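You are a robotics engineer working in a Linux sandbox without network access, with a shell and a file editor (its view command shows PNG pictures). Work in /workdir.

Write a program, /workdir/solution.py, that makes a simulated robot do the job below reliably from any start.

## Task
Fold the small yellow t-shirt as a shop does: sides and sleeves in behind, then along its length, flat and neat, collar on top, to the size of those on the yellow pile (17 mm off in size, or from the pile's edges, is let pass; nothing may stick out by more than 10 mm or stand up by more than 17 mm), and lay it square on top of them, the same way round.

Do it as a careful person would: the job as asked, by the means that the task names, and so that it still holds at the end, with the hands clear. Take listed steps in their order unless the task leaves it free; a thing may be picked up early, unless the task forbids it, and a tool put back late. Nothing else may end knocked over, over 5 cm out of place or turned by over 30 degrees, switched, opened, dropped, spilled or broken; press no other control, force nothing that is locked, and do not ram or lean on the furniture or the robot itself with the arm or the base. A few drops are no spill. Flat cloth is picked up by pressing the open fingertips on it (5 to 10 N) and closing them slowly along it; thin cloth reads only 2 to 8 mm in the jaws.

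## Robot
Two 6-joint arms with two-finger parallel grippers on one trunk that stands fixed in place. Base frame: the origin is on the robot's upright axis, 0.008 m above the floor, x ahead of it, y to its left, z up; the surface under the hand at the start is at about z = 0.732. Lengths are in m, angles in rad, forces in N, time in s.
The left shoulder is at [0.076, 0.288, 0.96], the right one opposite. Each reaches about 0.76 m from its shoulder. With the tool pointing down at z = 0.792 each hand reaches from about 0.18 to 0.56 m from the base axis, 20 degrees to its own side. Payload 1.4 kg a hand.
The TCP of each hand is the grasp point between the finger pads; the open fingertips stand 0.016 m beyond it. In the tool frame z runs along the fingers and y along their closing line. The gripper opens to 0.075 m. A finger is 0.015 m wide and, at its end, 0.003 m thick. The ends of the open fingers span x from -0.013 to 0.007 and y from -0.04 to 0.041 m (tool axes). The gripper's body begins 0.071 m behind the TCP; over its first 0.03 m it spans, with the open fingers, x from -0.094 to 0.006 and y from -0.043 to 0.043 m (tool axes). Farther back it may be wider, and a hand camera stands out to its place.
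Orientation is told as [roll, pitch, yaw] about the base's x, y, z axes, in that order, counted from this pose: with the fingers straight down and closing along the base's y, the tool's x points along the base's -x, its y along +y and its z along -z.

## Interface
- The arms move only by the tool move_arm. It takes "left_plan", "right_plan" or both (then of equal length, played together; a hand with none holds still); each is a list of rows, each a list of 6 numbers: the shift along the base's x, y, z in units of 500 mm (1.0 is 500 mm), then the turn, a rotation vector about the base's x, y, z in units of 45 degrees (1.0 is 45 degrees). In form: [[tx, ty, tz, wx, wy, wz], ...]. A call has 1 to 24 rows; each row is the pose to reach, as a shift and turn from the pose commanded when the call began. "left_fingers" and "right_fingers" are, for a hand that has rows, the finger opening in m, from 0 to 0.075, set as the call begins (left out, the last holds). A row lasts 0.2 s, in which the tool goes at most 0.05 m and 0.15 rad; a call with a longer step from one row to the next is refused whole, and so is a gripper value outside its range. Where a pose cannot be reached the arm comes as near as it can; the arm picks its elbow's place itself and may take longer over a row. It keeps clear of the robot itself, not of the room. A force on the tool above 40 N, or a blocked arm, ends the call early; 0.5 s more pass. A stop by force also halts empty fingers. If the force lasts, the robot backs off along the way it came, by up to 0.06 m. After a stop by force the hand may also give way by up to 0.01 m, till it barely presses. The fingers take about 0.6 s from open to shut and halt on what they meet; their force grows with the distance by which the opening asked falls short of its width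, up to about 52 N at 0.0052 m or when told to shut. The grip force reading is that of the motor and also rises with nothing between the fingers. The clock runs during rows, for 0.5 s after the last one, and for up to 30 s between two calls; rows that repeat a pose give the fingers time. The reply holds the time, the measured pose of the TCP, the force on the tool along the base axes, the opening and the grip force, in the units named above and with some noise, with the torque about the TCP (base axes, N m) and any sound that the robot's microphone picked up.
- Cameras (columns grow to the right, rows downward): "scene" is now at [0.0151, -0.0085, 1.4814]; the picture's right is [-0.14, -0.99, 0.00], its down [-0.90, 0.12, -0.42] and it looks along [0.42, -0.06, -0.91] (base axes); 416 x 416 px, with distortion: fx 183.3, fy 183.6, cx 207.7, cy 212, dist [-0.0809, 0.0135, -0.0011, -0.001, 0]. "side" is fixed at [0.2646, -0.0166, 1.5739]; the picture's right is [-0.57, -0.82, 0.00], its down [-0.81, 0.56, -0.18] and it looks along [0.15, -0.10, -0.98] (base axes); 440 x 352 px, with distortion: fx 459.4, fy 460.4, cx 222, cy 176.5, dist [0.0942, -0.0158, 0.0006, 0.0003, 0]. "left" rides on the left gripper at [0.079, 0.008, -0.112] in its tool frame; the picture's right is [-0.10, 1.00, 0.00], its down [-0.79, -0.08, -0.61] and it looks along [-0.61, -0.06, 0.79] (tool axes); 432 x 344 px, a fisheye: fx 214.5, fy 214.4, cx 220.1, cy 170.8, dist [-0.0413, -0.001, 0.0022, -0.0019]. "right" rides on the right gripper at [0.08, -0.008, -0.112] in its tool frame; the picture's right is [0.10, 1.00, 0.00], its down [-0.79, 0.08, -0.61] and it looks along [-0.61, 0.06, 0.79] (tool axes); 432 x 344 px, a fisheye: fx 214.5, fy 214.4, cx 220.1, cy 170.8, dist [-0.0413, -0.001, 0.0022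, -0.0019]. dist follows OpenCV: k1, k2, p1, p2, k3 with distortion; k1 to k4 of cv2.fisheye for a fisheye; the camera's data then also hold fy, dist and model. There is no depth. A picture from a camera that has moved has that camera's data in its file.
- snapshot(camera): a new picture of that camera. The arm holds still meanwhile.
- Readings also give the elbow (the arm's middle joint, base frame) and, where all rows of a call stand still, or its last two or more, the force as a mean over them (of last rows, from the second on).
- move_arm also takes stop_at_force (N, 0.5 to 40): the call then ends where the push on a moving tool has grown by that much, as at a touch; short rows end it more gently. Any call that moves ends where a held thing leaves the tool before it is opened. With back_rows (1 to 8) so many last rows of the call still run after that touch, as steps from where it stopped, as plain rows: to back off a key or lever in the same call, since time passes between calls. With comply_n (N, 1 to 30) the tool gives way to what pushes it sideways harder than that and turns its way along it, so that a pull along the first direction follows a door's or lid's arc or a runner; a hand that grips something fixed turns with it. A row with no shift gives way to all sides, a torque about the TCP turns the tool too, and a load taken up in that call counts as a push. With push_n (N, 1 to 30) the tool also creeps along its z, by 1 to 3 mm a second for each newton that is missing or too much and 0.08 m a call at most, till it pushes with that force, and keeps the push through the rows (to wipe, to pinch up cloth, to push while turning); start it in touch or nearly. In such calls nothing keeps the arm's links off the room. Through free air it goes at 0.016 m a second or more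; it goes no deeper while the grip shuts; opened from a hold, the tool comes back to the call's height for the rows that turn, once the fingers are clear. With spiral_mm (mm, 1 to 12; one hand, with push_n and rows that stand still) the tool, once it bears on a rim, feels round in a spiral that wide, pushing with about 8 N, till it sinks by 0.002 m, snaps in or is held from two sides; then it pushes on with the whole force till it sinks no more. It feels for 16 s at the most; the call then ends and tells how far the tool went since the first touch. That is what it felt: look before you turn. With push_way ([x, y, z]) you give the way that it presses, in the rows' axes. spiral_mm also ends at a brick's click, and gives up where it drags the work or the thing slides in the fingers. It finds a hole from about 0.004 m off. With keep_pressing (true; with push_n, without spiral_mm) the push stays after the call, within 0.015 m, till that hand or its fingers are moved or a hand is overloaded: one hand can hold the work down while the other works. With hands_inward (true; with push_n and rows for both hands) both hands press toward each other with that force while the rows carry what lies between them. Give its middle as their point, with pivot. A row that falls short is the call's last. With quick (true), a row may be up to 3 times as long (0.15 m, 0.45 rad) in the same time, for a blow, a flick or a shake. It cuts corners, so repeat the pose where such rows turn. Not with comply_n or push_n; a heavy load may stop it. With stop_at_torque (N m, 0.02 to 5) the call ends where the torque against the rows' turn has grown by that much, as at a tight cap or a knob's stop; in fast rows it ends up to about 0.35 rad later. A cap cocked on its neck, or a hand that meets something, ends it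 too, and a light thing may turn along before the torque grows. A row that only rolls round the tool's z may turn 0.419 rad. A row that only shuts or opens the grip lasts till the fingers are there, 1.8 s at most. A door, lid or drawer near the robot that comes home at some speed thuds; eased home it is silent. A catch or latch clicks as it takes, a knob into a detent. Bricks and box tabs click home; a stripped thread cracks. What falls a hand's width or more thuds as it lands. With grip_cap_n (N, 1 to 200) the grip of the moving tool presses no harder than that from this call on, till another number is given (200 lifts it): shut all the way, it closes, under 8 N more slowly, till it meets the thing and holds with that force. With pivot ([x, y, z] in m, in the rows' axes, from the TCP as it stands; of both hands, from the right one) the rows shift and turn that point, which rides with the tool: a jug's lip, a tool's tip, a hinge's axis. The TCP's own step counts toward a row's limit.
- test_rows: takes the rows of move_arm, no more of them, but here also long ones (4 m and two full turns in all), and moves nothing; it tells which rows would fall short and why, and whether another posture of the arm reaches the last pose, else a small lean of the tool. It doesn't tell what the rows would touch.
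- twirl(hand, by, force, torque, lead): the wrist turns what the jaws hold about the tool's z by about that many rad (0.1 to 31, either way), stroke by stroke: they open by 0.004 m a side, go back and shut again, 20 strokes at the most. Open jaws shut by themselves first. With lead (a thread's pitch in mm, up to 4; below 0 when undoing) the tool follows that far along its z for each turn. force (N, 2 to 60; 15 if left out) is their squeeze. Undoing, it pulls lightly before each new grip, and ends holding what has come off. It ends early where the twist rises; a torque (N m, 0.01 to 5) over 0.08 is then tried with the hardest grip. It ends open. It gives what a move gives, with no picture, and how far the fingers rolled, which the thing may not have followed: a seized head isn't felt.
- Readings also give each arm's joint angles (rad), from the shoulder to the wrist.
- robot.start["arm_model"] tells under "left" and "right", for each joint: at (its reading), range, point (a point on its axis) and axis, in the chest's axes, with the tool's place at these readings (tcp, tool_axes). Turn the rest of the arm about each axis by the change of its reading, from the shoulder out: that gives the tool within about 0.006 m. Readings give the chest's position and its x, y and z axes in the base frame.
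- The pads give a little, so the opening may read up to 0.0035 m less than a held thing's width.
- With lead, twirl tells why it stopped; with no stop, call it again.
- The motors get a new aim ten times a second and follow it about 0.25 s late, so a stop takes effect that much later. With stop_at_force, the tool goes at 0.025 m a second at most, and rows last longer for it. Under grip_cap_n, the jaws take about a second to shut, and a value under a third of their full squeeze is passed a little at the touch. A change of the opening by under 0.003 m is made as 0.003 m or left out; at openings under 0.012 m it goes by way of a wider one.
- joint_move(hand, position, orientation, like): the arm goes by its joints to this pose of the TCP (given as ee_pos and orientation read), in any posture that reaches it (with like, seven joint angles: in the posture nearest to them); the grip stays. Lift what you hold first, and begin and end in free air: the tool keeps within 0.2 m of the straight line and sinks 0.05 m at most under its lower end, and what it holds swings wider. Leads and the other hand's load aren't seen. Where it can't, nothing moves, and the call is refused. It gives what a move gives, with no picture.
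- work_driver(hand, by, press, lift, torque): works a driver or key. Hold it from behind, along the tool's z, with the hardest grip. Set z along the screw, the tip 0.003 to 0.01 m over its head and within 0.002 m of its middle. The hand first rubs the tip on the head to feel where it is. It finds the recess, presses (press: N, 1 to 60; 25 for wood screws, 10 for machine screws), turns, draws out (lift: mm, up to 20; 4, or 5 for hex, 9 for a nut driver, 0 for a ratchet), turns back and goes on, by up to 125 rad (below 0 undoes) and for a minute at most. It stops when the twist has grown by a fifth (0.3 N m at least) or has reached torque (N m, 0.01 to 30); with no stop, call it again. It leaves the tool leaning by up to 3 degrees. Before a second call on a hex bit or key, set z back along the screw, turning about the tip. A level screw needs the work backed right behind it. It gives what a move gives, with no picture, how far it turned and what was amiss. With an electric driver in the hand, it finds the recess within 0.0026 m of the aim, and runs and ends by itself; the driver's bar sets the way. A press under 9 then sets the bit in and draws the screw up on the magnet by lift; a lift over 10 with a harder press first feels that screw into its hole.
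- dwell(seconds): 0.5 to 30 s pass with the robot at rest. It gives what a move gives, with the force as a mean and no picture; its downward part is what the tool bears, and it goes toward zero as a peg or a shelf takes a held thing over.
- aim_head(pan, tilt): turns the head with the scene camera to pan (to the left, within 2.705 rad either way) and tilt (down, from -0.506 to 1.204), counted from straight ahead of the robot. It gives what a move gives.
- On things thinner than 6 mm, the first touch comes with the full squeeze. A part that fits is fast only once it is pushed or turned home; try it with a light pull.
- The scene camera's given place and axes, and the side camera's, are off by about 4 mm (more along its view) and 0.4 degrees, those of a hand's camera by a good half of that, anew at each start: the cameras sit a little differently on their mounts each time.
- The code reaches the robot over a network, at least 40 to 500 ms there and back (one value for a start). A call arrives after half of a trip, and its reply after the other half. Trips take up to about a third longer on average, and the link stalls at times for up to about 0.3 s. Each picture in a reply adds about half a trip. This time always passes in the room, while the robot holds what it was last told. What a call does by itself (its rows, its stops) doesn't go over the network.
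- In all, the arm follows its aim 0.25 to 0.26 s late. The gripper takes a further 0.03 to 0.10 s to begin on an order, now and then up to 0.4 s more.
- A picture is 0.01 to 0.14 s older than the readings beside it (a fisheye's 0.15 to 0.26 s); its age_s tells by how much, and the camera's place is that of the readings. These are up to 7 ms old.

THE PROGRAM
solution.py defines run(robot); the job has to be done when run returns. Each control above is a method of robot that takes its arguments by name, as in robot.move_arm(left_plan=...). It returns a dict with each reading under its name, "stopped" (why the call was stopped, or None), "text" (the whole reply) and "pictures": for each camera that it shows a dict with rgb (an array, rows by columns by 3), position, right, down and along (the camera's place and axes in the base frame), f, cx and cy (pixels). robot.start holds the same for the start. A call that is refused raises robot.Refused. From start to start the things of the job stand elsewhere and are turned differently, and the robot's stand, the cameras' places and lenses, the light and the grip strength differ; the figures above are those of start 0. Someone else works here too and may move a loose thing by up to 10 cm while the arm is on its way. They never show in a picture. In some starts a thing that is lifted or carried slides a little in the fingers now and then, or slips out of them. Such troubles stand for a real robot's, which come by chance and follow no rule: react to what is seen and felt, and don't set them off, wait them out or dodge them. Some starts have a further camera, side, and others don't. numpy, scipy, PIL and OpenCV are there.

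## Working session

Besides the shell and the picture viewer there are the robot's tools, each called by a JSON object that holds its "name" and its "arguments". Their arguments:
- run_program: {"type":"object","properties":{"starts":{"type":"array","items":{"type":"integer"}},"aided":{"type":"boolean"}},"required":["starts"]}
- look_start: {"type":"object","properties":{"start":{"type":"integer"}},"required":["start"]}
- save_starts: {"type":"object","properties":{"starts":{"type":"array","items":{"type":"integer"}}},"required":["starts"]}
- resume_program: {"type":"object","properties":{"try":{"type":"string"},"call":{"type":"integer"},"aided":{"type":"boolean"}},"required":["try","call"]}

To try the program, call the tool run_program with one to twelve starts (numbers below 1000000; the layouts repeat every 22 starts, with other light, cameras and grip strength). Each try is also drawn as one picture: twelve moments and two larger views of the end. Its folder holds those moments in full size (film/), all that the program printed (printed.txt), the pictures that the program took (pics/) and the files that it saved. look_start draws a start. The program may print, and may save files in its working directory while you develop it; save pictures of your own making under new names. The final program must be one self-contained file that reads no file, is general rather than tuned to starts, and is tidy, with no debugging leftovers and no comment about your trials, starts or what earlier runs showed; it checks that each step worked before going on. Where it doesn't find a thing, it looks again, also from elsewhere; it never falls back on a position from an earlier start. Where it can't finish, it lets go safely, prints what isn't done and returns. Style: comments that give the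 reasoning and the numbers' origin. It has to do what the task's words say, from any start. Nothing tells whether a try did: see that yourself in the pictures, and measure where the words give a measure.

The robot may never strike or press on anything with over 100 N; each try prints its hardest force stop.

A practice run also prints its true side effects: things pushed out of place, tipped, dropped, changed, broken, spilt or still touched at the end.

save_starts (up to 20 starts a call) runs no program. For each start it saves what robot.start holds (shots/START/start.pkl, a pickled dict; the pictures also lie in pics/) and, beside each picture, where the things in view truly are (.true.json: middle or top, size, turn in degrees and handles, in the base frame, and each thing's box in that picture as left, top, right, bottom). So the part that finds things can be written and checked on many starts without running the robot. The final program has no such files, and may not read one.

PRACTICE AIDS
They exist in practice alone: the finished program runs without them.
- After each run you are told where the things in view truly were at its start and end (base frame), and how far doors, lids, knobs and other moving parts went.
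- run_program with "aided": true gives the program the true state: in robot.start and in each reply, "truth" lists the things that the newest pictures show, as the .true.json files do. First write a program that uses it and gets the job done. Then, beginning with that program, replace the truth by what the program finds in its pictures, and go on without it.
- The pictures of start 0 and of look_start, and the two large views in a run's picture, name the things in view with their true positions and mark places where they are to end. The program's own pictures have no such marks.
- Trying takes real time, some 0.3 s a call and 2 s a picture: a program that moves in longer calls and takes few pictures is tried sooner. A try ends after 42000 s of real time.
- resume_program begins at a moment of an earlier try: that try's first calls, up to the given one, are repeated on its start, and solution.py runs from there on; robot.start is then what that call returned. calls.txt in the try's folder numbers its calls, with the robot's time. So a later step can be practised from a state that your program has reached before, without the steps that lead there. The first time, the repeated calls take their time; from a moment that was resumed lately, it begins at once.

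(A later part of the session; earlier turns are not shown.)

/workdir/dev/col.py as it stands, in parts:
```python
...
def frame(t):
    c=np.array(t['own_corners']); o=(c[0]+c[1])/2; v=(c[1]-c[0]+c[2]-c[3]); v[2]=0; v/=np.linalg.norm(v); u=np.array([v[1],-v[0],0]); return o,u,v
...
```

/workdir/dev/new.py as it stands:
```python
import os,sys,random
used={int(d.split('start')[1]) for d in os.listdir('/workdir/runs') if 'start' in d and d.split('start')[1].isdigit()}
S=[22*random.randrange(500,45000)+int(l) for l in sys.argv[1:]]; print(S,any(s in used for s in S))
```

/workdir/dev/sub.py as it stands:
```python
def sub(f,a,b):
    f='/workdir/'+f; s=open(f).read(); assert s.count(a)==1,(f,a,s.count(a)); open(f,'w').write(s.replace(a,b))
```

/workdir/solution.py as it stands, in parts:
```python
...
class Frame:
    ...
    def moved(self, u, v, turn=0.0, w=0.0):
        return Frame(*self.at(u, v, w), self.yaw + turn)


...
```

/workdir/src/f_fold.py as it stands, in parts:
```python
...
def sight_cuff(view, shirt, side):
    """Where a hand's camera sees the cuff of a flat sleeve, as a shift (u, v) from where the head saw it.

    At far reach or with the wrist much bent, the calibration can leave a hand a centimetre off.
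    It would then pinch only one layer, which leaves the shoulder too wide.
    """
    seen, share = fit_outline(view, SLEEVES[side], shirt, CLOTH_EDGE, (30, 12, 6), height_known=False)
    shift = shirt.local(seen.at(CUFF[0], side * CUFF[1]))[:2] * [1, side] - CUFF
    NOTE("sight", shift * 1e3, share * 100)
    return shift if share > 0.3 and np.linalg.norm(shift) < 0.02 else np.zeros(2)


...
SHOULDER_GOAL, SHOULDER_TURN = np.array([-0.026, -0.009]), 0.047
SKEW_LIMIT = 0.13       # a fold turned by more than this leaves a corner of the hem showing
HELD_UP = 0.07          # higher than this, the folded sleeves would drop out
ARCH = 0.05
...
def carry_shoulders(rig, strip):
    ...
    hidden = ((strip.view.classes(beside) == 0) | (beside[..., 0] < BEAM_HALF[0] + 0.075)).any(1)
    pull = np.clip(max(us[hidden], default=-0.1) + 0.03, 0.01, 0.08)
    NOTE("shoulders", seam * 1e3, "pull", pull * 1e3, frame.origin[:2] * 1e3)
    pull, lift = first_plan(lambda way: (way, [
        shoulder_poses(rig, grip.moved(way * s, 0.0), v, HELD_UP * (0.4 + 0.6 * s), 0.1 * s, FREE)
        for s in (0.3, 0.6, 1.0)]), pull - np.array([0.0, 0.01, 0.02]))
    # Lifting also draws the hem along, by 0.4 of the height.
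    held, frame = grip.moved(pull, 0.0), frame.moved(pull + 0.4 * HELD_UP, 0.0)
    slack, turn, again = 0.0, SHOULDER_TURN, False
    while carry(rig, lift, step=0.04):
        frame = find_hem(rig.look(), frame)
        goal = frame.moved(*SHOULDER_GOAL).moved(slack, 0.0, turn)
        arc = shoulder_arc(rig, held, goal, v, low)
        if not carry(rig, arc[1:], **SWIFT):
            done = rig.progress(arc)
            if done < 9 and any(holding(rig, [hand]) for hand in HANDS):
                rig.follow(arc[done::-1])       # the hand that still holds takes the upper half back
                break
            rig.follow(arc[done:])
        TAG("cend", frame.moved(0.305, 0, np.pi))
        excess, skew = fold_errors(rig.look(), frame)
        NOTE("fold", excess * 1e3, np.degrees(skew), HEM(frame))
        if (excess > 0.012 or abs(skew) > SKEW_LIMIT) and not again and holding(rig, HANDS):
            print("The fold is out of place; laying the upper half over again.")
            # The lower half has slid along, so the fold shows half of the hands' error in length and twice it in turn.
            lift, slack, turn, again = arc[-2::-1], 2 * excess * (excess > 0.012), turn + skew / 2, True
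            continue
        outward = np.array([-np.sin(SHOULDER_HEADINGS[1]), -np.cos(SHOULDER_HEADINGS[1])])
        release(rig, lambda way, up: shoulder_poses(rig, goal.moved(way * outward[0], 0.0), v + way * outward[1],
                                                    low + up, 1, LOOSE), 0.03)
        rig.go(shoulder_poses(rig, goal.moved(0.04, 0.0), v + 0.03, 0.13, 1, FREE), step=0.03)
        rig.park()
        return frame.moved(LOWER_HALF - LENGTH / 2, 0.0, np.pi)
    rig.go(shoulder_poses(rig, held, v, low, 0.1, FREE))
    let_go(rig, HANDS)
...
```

```bash
cd /workdir && python3 - <<'E'
exec(open('/workdir/dev/sub.py').read())
sub('src/f_fold.py','''SKEW_LIMIT = 0.13       # a fold turned by more than this leaves a corner of the hem showing
''','''# A fold that is farther out of place or more askew than this leaves the hem showing. Lesser errors are left,
# since each lift lets the folded sleeves sag.
FOLD_LIMIT, SKEW_LIMIT = 0.02, 0.14
''')
sub('src/f_fold.py','slack, turn, again = 0.0, SHOULDER_TURN, False','turn, again = SHOULDER_TURN, False')
sub('src/f_fold.py','goal = frame.moved(*SHOULDER_GOAL).moved(slack, 0.0, turn)','goal = frame.moved(*SHOULDER_GOAL, turn)')
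sub('src/f_fold.py','if (excess > 0.012 or abs(skew)','if (abs(excess) > FOLD_LIMIT or abs(skew)')
sub('src/f_fold.py','''            # The lower half has slid along, so the fold shows half of the hands' error in length and twice it in turn.
            lift, slack, turn, again = arc[-2::-1], 2 * excess * (excess > 0.012), turn + skew / 2, True
''','''            # Like a mirror, a fold turns the upper half by twice its own skew; a quarter of that is put right.
            lift, turn, again = arc[-2::-1], turn + skew / 2, True
''')
sub('src/f_fold.py','''            # Like a mirror, a fold turns the upper half by twice its own skew; a quarter of that is put right.
''','''            # The lower half slides along, so the fold turns about twice as far as the line of the hands does.
''')
sub('src/f_fold.py','''    At far reach or with the wrist much bent, the calibration can leave a hand a centimetre off.
    It would then pinch only one layer, which leaves the shoulder too wide.
''','''    One of the head's pixels spans 4 mm here. A hand that is off by much more would pinch only one layer,
    which leaves the shoulder too wide.
''')
E
dev/final.sh && cp solution.py solution_082.py && cp -r src src_082; python3 dev/new.py 0 1 2 3 4 5 6 7 8 9 10 13
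```

```text
 1564 10893 81654 solution.py
[568370, 347733, 681584, 526287, 892852, 678837, 961186, 639789, 357728, 469643, 199638, 670177] False
```

{"name": "run_program", "arguments": {"starts": [568370,347733,681584,526287,892852,678837,961186,639789,357728,469643,199638,670177]}}

```text
start 568370: the program ran to its end; ended at 407 s after 222 calls; force stops 0; side effects: none; picture: runs/082_start568370/film.png
truly, at the start (base frame, m): small yellow t-shirt middle [0.489, -0.038, 0.745], its own corners (two of the hem, then the upper outer ends) [[0.285, -0.237, 0.745], [0.235, 0.092, 0.745], [0.564, 0.229, 0.746], [0.641, -0.27, 0.746]], the middle of its top edge [0.689, -0.007, 0.745], 100% lying open; folded yellow t-shirt middle [0.349, -0.512, 0.774], turned -117.0 degrees; folded yellow t-shirt middle [0.358, -0.51, 0.753], turned -119.0 degrees
truly, at the end (base frame, m): small yellow t-shirt middle [0.342, -0.506, 0.796], its own corners (two of the hem, then the upper outer ends) [[0.428, -0.517, 0.791], [0.406, -0.563, 0.791], [0.398, -0.472, 0.794], [0.367, -0.555, 0.797]], the middle of its top edge [0.443, -0.56, 0.786], 27% lying open; folded yellow t-shirt middle [0.349, -0.512, 0.774], turned -117.0 degrees; folded yellow t-shirt middle [0.358, -0.51, 0.753], turned -119.0 degrees
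The shirt measures 180 x 220 mm, those of the pile 181 x 218 mm; its edges are within 7 mm of theirs.
Done.

start 347733: the program ran to its end; ended at 354 s after 219 calls; force stops 0; side effects: none; picture: runs/082_start347733/film.png
truly, at the start (base frame, m): small yellow t-shirt middle [0.501, 0.154, 0.741], its own corners (two of the hem, then the upper outer ends) [[0.296, -0.044, 0.74], [0.248, 0.285, 0.741], [0.578, 0.42, 0.741], [0.651, -0.079, 0.741]], the middle of its top edge [0.702, 0.183, 0.74], 100% lying open; folded yellow t-shirt middle [0.5, -0.231, 0.77], turned -101.0 degrees; folded yellow t-shirt middle [0.508, -0.226, 0.748], turned -104.0 degrees
truly, at the end (base frame, m): small yellow t-shirt middle [0.503, -0.242, 0.792], its own corners (two of the hem, then the upper outer ends) [[0.571, -0.228, 0.785], [0.558, -0.273, 0.785], [0.549, -0.198, 0.79], [0.553, -0.304, 0.798]], the middle of its top edge [0.616, -0.268, 0.762], 28% lying open
The shirt measures 188 x 221 mm, those of the pile 181 x 218 mm; its edges are within 13 mm of theirs.
Done.

start 681584: the program ran to its end; ended at 330 s after 203 calls; force stops 0; side effects: none; picture: runs/082_start681584/film.png
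truly, at the start (base frame, m): small yellow t-shirt middle [0.496, 0.045, 0.745], its own corners (two of the hem, then the upper outer ends) [[0.252, -0.105, 0.744], [0.276, 0.227, 0.745], [0.628, 0.288, 0.745], [0.592, -0.215, 0.745]], the middle of its top edge [0.698, 0.03, 0.744], 100% lying open; folded yellow t-shirt middle [0.414, -0.427, 0.774], turned -99.0 degrees; folded yellow t-shirt middle [0.424, -0.427, 0.753], turned -101.0 degrees
truly, at the end (base frame, m): small yellow t-shirt middle [0.407, -0.427, 0.797], its own corners (two of the hem, then the upper outer ends) [[0.499, -0.421, 0.791], [0.468, -0.502, 0.789], [0.447, -0.386, 0.794], [0.447, -0.474, 0.803]], the middle of its top edge [0.521, -0.444, 0.786], 27% lying open; folded yellow t-shirt middle [0.414, -0.427, 0.774], turned -99.0 degrees; folded yellow t-shirt middle [0.424, -0.427, 0.753], turned -101.0 degrees
The shirt measures 191 x 216 mm, those of the pile 181 x 218 mm; its edges are within 8 mm of theirs.
Done.

start 526287: the program ran to its end; ended at 344 s after 195 calls; force stops 0; side effects: none; picture: runs/082_start526287/film.png
truly, at the start (base frame, m): small yellow t-shirt middle [0.476, 0.031, 0.735], its own corners (two of the hem, then the upper outer ends) [[0.241, -0.131, 0.734], [0.247, 0.202, 0.734], [0.595, 0.281, 0.735], [0.586, -0.223, 0.735]], the middle of its top edge [0.678, 0.028, 0.734], 100% lying open; folded yellow t-shirt middle [0.375, -0.425, 0.763], turned -81.0 degrees; folded yellow t-shirt middle [0.386, -0.413, 0.742], turned -83.0 degrees
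truly, at the end (base frame, m): small yellow t-shirt middle [0.37, -0.428, 0.787], its own corners (two of the hem, then the upper outer ends) [[0.446, -0.374, 0.781], [0.458, -0.455, 0.779], [0.361, -0.424, 0.779], [0.418, -0.465, 0.793]], the middle of its top edge [0.479, -0.405, 0.776], 26% lying open; folded yellow t-shirt middle [0.375, -0.425, 0.763], turned -81.0 degrees; folded yellow t-shirt middle [0.386, -0.413, 0.742], turned -83.0 degrees
The shirt measures 189 x 218 mm, those of the pile 181 x 218 mm; its edges are within 10 mm of theirs.
Done.

start 892852: the program ran to its end; ended at 277 s after 194 calls; force stops 0; side effects: none; picture: runs/082_start892852/film.png
truly, at the start (base frame, m): small yellow t-shirt middle [0.431, -0.02, 0.746], its own corners (two of the hem, then the upper outer ends) [[0.196, -0.182, 0.745], [0.203, 0.151, 0.745], [0.55, 0.229, 0.745], [0.54, -0.275, 0.746]], the middle of its top edge [0.634, -0.025, 0.745], 100% lying open; folded yellow t-shirt middle [0.369, -0.49, 0.774], turned -87.0 degrees; folded yellow t-shirt middle [0.381, -0.483, 0.753], turned -90.0 degrees
truly, at the end (base frame, m): small yellow t-shirt middle [0.359, -0.489, 0.797], its own corners (two of the hem, then the upper outer ends) [[0.438, -0.458, 0.791], [0.434, -0.534, 0.79], [0.36, -0.483, 0.79], [0.409, -0.53, 0.804]], the middle of its top edge [0.472, -0.477, 0.786], 27% lying open; folded yellow t-shirt middle [0.369, -0.491, 0.774], turned -87.0 degrees; folded yellow t-shirt middle [0.381, -0.483, 0.753], turned -90.0 degrees
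The shirt measures 190 x 218 mm, those of the pile 181 x 218 mm; its edges are within 10 mm of theirs.
Done.

start 678837: the program ran to its end; ended at 323 s after 194 calls; force stops 0; side effects: none; picture: runs/082_start678837/film.png
truly, at the start (base frame, m): small yellow t-shirt middle [0.449, -0.039, 0.74], its own corners (two of the hem, then the upper outer ends) [[0.208, -0.193, 0.739], [0.226, 0.139, 0.739], [0.576, 0.207, 0.74], [0.55, -0.297, 0.74]], the middle of its top edge [0.651, -0.05, 0.739], 100% lying open; folded yellow t-shirt middle [0.436, -0.503, 0.769], turned -74.0 degrees; folded yellow t-shirt middle [0.446, -0.493, 0.747], turned -77.0 degrees
truly, at the end (base frame, m): small yellow t-shirt middle [0.426, -0.509, 0.792], its own corners (two of the hem, then the upper outer ends) [[0.492, -0.45, 0.785], [0.507, -0.526, 0.784], [0.433, -0.474, 0.788], [0.482, -0.544, 0.799]], the middle of its top edge [0.538, -0.477, 0.781], 28% lying open; folded yellow t-shirt middle [0.436, -0.504, 0.769], turned -74.0 degrees; folded yellow t-shirt middle [0.446, -0.493, 0.747], turned -77.0 degrees
The shirt measures 189 x 220 mm, those of the pile 181 x 218 mm; its edges are within 11 mm of theirs.
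Done.

start 961186: the program ran to its end; ended at 427 s after 228 calls; force stops 0; side effects: none; picture: runs/082_start961186/film.png
truly, at the start (base frame, m): small yellow t-shirt middle [0.57, 0.146, 0.732], its own corners (two of the hem, then the upper outer ends) [[0.367, -0.055, 0.732], [0.315, 0.274, 0.732], [0.643, 0.413, 0.733], [0.722, -0.085, 0.733]], the middle of its top edge [0.77, 0.178, 0.732], 100% lying open
truly, at the end (base frame, m): small yellow t-shirt middle [0.56, -0.31, 0.784], its own corners (two of the hem, then the upper outer ends) [[0.611, -0.231, 0.777], [0.643, -0.328, 0.777], [0.559, -0.311, 0.779], [0.618, -0.324, 0.791]], the middle of its top edge [0.665, -0.267, 0.773], 27% lying open
The shirt measures 197 x 220 mm, those of the pile 181 x 218 mm; its edges are within 14 mm of theirs.
Done.

start 639789: the program ran to its end; ended at 321 s after 210 calls; force stops 0; side effects: none; picture: runs/082_start639789/film.png
truly, at the start (base frame, m): small yellow t-shirt middle [0.46, 0.137, 0.735], its own corners (two of the hem, then the upper outer ends) [[0.234, -0.038, 0.735], [0.222, 0.295, 0.735], [0.564, 0.394, 0.736], [0.584, -0.11, 0.736]], the middle of its top edge [0.662, 0.145, 0.734], 100% lying open; folded yellow t-shirt middle [0.431, -0.325, 0.764], turned -55.0 degrees; folded yellow t-shirt middle [0.437, -0.315, 0.743], turned -57.0 degrees
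truly, at the end (base frame, m): small yellow t-shirt middle [0.423, -0.328, 0.786], its own corners (two of the hem, then the upper outer ends) [[0.47, -0.246, 0.78], [0.507, -0.321, 0.78], [0.428, -0.266, 0.784], [0.494, -0.349, 0.796]], the middle of its top edge [0.523, -0.266, 0.776], 28% lying open
The shirt measures 190 x 221 mm, those of the pile 181 x 218 mm; its edges are within 7 mm of theirs.
Done.

start 357728: the program ran to its end; ended at 355 s after 199 calls; force stops 0; side effects: none; picture: runs/082_start357728/film.png
truly, at the start (base frame, m): small yellow t-shirt middle [0.475, 0.029, 0.746], its own corners (two of the hem, then the upper outer ends) [[0.229, -0.115, 0.746], [0.26, 0.217, 0.746], [0.612, 0.27, 0.747], [0.566, -0.232, 0.747]], the middle of its top edge [0.677, 0.011, 0.746], 100% lying open; folded yellow t-shirt middle [0.346, -0.423, 0.775], turned -86.0 degrees; folded yellow t-shirt middle [0.358, -0.412, 0.754], turned -88.0 degrees
truly, at the end (base frame, m): small yellow t-shirt middle [0.338, -0.427, 0.798], its own corners (two of the hem, then the upper outer ends) [[0.406, -0.394, 0.791], [0.408, -0.474, 0.79], [0.333, -0.426, 0.791], [0.386, -0.468, 0.804]], the middle of its top edge [0.456, -0.418, 0.787], 27% lying open; folded yellow t-shirt middle [0.345, -0.423, 0.775], turned -86.0 degrees; folded yellow t-shirt middle [0.358, -0.412, 0.754], turned -88.0 degrees
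The shirt measures 187 x 224 mm, those of the pile 181 x 218 mm; its edges are within 9 mm of theirs.
Done.

start 469643: the program ran to its end; ended at 270 s after 182 calls; force stops 0; side effects: none; picture: runs/082_start469643/film.png
truly, at the start (base frame, m): small yellow t-shirt middle [0.408, 0.053, 0.734], its own corners (two of the hem, then the upper outer ends) [[0.171, -0.105, 0.734], [0.183, 0.227, 0.734], [0.532, 0.301, 0.735], [0.513, -0.204, 0.735]], the middle of its top edge [0.611, 0.045, 0.734], 100% lying open; folded yellow t-shirt middle [0.388, -0.402, 0.763], turned -98.0 degrees; folded yellow t-shirt middle [0.398, -0.404, 0.742], turned -101.0 degrees
truly, at the end (base frame, m): small yellow t-shirt middle [0.383, -0.4, 0.786], its own corners (two of the hem, then the upper outer ends) [[0.471, -0.378, 0.779], [0.453, -0.455, 0.778], [0.405, -0.388, 0.778], [0.418, -0.452, 0.797]], the middle of its top edge [0.493, -0.419, 0.775], 27% lying open; folded yellow t-shirt middle [0.388, -0.402, 0.763], turned -98.0 degrees; folded yellow t-shirt middle [0.398, -0.404, 0.742], turned -101.0 degrees
The shirt measures 192 x 216 mm, those of the pile 181 x 218 mm; its edges are within 10 mm of theirs.
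Done.

start 199638: the program ran to its end; ended at 376 s after 231 calls; force stops 0; side effects: none; picture: runs/082_start199638/film.png
truly, at the start (base frame, m): small yellow t-shirt middle [0.538, 0.174, 0.741], its own corners (two of the hem, then the upper outer ends) [[0.399, -0.075, 0.741], [0.258, 0.227, 0.741], [0.535, 0.451, 0.742], [0.749, -0.006, 0.742]], the middle of its top edge [0.722, 0.26, 0.741], 100% lying open; folded yellow t-shirt middle [0.432, -0.294, 0.77], turned -81.0 degrees; folded yellow t-shirt middle [0.441, -0.29, 0.749], turned -83.0 degrees
truly, at the end (base frame, m): small yellow t-shirt middle [0.424, -0.297, 0.792], its own corners (two of the hem, then the upper outer ends) [[0.51, -0.253, 0.789], [0.505, -0.333, 0.785], [0.453, -0.256, 0.789], [0.473, -0.332, 0.797]], the middle of its top edge [0.534, -0.282, 0.782], 27% lying open
The shirt measures 191 x 217 mm, those of the pile 181 x 218 mm; its edges are within 11 mm of theirs.
Done.

start 670177: the program ran to its end; ended at 376 s after 219 calls; force stops 0; side effects: none; picture: runs/082_start670177/film.png
truly, at the start (base frame, m): small yellow t-shirt middle [0.483, -0.062, 0.749], its own corners (two of the hem, then the upper outer ends) [[0.211, -0.15, 0.749], [0.313, 0.167, 0.749], [0.669, 0.144, 0.75], [0.515, -0.337, 0.75]], the middle of its top edge [0.676, -0.124, 0.749], 100% lying open; folded yellow t-shirt middle [0.396, -0.555, 0.778], turned -128.0 degrees; folded yellow t-shirt middle [0.405, -0.553, 0.757], turned -131.0 degrees
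truly, at the end (base frame, m): small yellow t-shirt middle [0.39, -0.544, 0.801], its own corners (two of the hem, then the upper outer ends) [[0.475, -0.576, 0.796], [0.427, -0.624, 0.794], [0.386, -0.54, 0.794], [0.401, -0.603, 0.805]], the middle of its top edge [0.479, -0.615, 0.79], 27% lying open; folded yellow t-shirt middle [0.396, -0.555, 0.778], turned -128.0 degrees; folded yellow t-shirt middle [0.405, -0.553, 0.757], turned -131.0 degrees
The fold is out of place; laying the upper half over again.
The shirt measures 181 x 221 mm, those of the pile 181 x 218 mm; its edges are within 11 mm of theirs.
Done.
```

```bash
cd /workdir && for d in runs/082_*; do echo "$d: $(cat $d/printed.txt | sed 's/The shirt measures//; s/, those of the pile 181 x 218 mm; its edges are//' | tr '\n' '|')"; done; python3 dev/clean.py 082 | grep -v '^packet'
```

```text
runs/082_start199638:  191 x 217 mm within 11 mm of theirs.|Done.|
runs/082_start347733:  188 x 221 mm within 13 mm of theirs.|Done.|
runs/082_start357728:  187 x 224 mm within 9 mm of theirs.|Done.|
runs/082_start469643:  192 x 216 mm within 10 mm of theirs.|Done.|
runs/082_start526287:  189 x 218 mm within 10 mm of theirs.|Done.|
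runs/082_start568370:  180 x 220 mm within 7 mm of theirs.|Done.|
runs/082_start639789:  190 x 221 mm within 7 mm of theirs.|Done.|
runs/082_start670177: The fold is out of place; laying the upper half over again.| 181 x 221 mm within 11 mm of theirs.|Done.|
runs/082_start678837:  189 x 220 mm within 11 mm of theirs.|Done.|
runs/082_start681584:  191 x 216 mm within 8 mm of theirs.|Done.|
runs/082_start892852:  190 x 218 mm within 10 mm of theirs.|Done.|
runs/082_start961186:  197 x 220 mm within 14 mm of theirs.|Done.|
199638 pile [ 433 -292  778] -80.6 | du  -1 dv  -3 yaw -1.7 | size 217 x 170/191 (before 221 x 168/190 slant 0.42 emb [-6  2]) emb [-8 -1] off 7
347733 pile [ 504 -230  780] -100.8 | du  10 dv  -6 yaw -1.1 | size 221 x 181/188 (before 236 x 166/191 slant 0.38 emb [8 1]) emb [ 10 -12] off 13
357728 pile [ 348 -423  783] -85.4 | du   3 dv  -3 yaw -1.4 | size 224 x 175/187 (before 226 x 167/183 slant 0.49 emb [-2  1]) emb [-3 -4] off 8
469643 pile [ 393 -400  771] -97.7 | du   2 dv  -1 yaw -1.6 | size 216 x 167/192 (before 220 x 170/187 slant 0.47 emb [-6  2]) emb [-9 -2] off 6
526287 pile [ 376 -422  773] -80.5 | du   3 dv  -2 yaw -1.9 | size 218 x 171/189 (before 219 x 170/179 slant 0.47 emb [-8  1]) emb [-9 -2] off 6
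568370 pile [ 350 -513  784] -116.6 | du   0 dv  -0 yaw  0.4 | size 220 x 169/179 (before 224 x 170/182 slant 0.43 emb [-4  1]) emb [-6 -2] off 4
639789 pile [ 431 -324  771] -54.6 | du   1 dv   2 yaw  0.2 | size 221 x 171/190 (before 225 x 171/183 slant 0.49 emb [-4 -2]) emb [-4 -6] off 3
670177 pile [ 396 -553  788] -128.1 | du  -1 dv   3 yaw  4.0 | size 221 x 171/181 (before 214 x 170/184 slant 0.41 emb [0 1]) emb [-7 -3] off 13
678837 pile [ 435 -506  775] -74.1 | du  -2 dv  -4 yaw -1.5 | size 220 x 176/189 (before 220 x 170/181 slant 0.48 emb [-3  2]) emb [-4  0] off 8
681584 pile [ 415 -428  783] -98.5 | du   1 dv  -4 yaw  0.4 | size 216 x 174/191 (before 223 x 171/191 slant 0.41 emb [-5  0]) emb [-8  0] off 5
892852 pile [ 369 -487  781] -86.6 | du  -1 dv   1 yaw  2.2 | size 218 x 175/190 (before 221 x 175/194 slant 0.40 emb [-3  7]) emb [-5  2] off 6
961186 pile [ 576 -308  772] -69.6 | du  -3 dv   2 yaw  2.3 | size 221 x 162/197 (before 221 x 169/188 slant 0.45 emb [-1 -2]) emb [-6 -5] off 7
```

View /tmp/a.png

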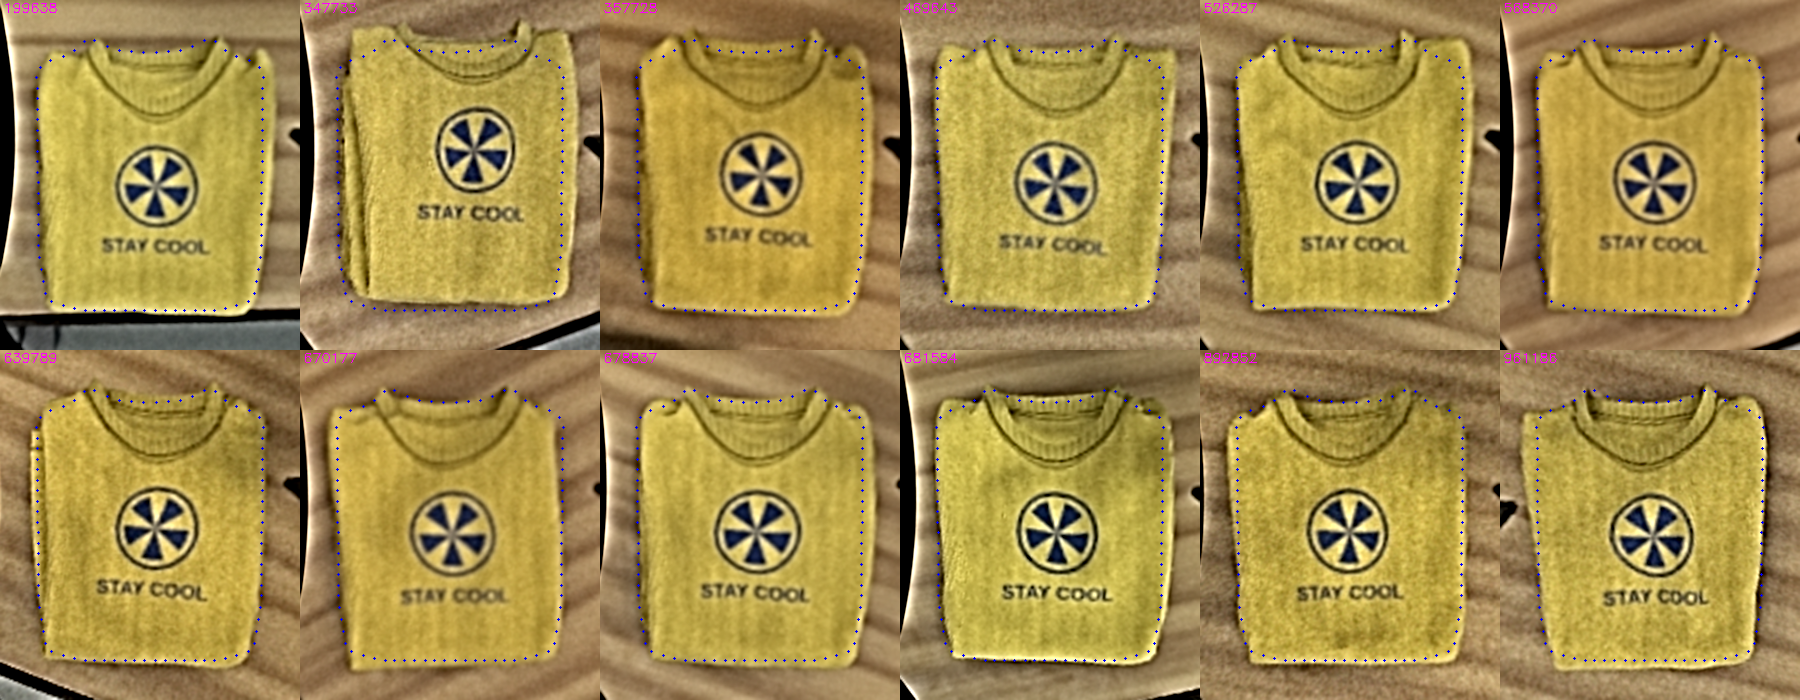

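```bash
cd /workdir && cmp solution.py solution_082.py && echo same && python3 dev/new.py 11 12 14 15 16 17 18 19 20 21 13 15 && wc -l solution.py
```

```text
same
[987283, 834252, 19440, 112545, 455658, 134195, 183366, 396327, 730288, 496759, 756835, 750699] False
1564 solution.py
```

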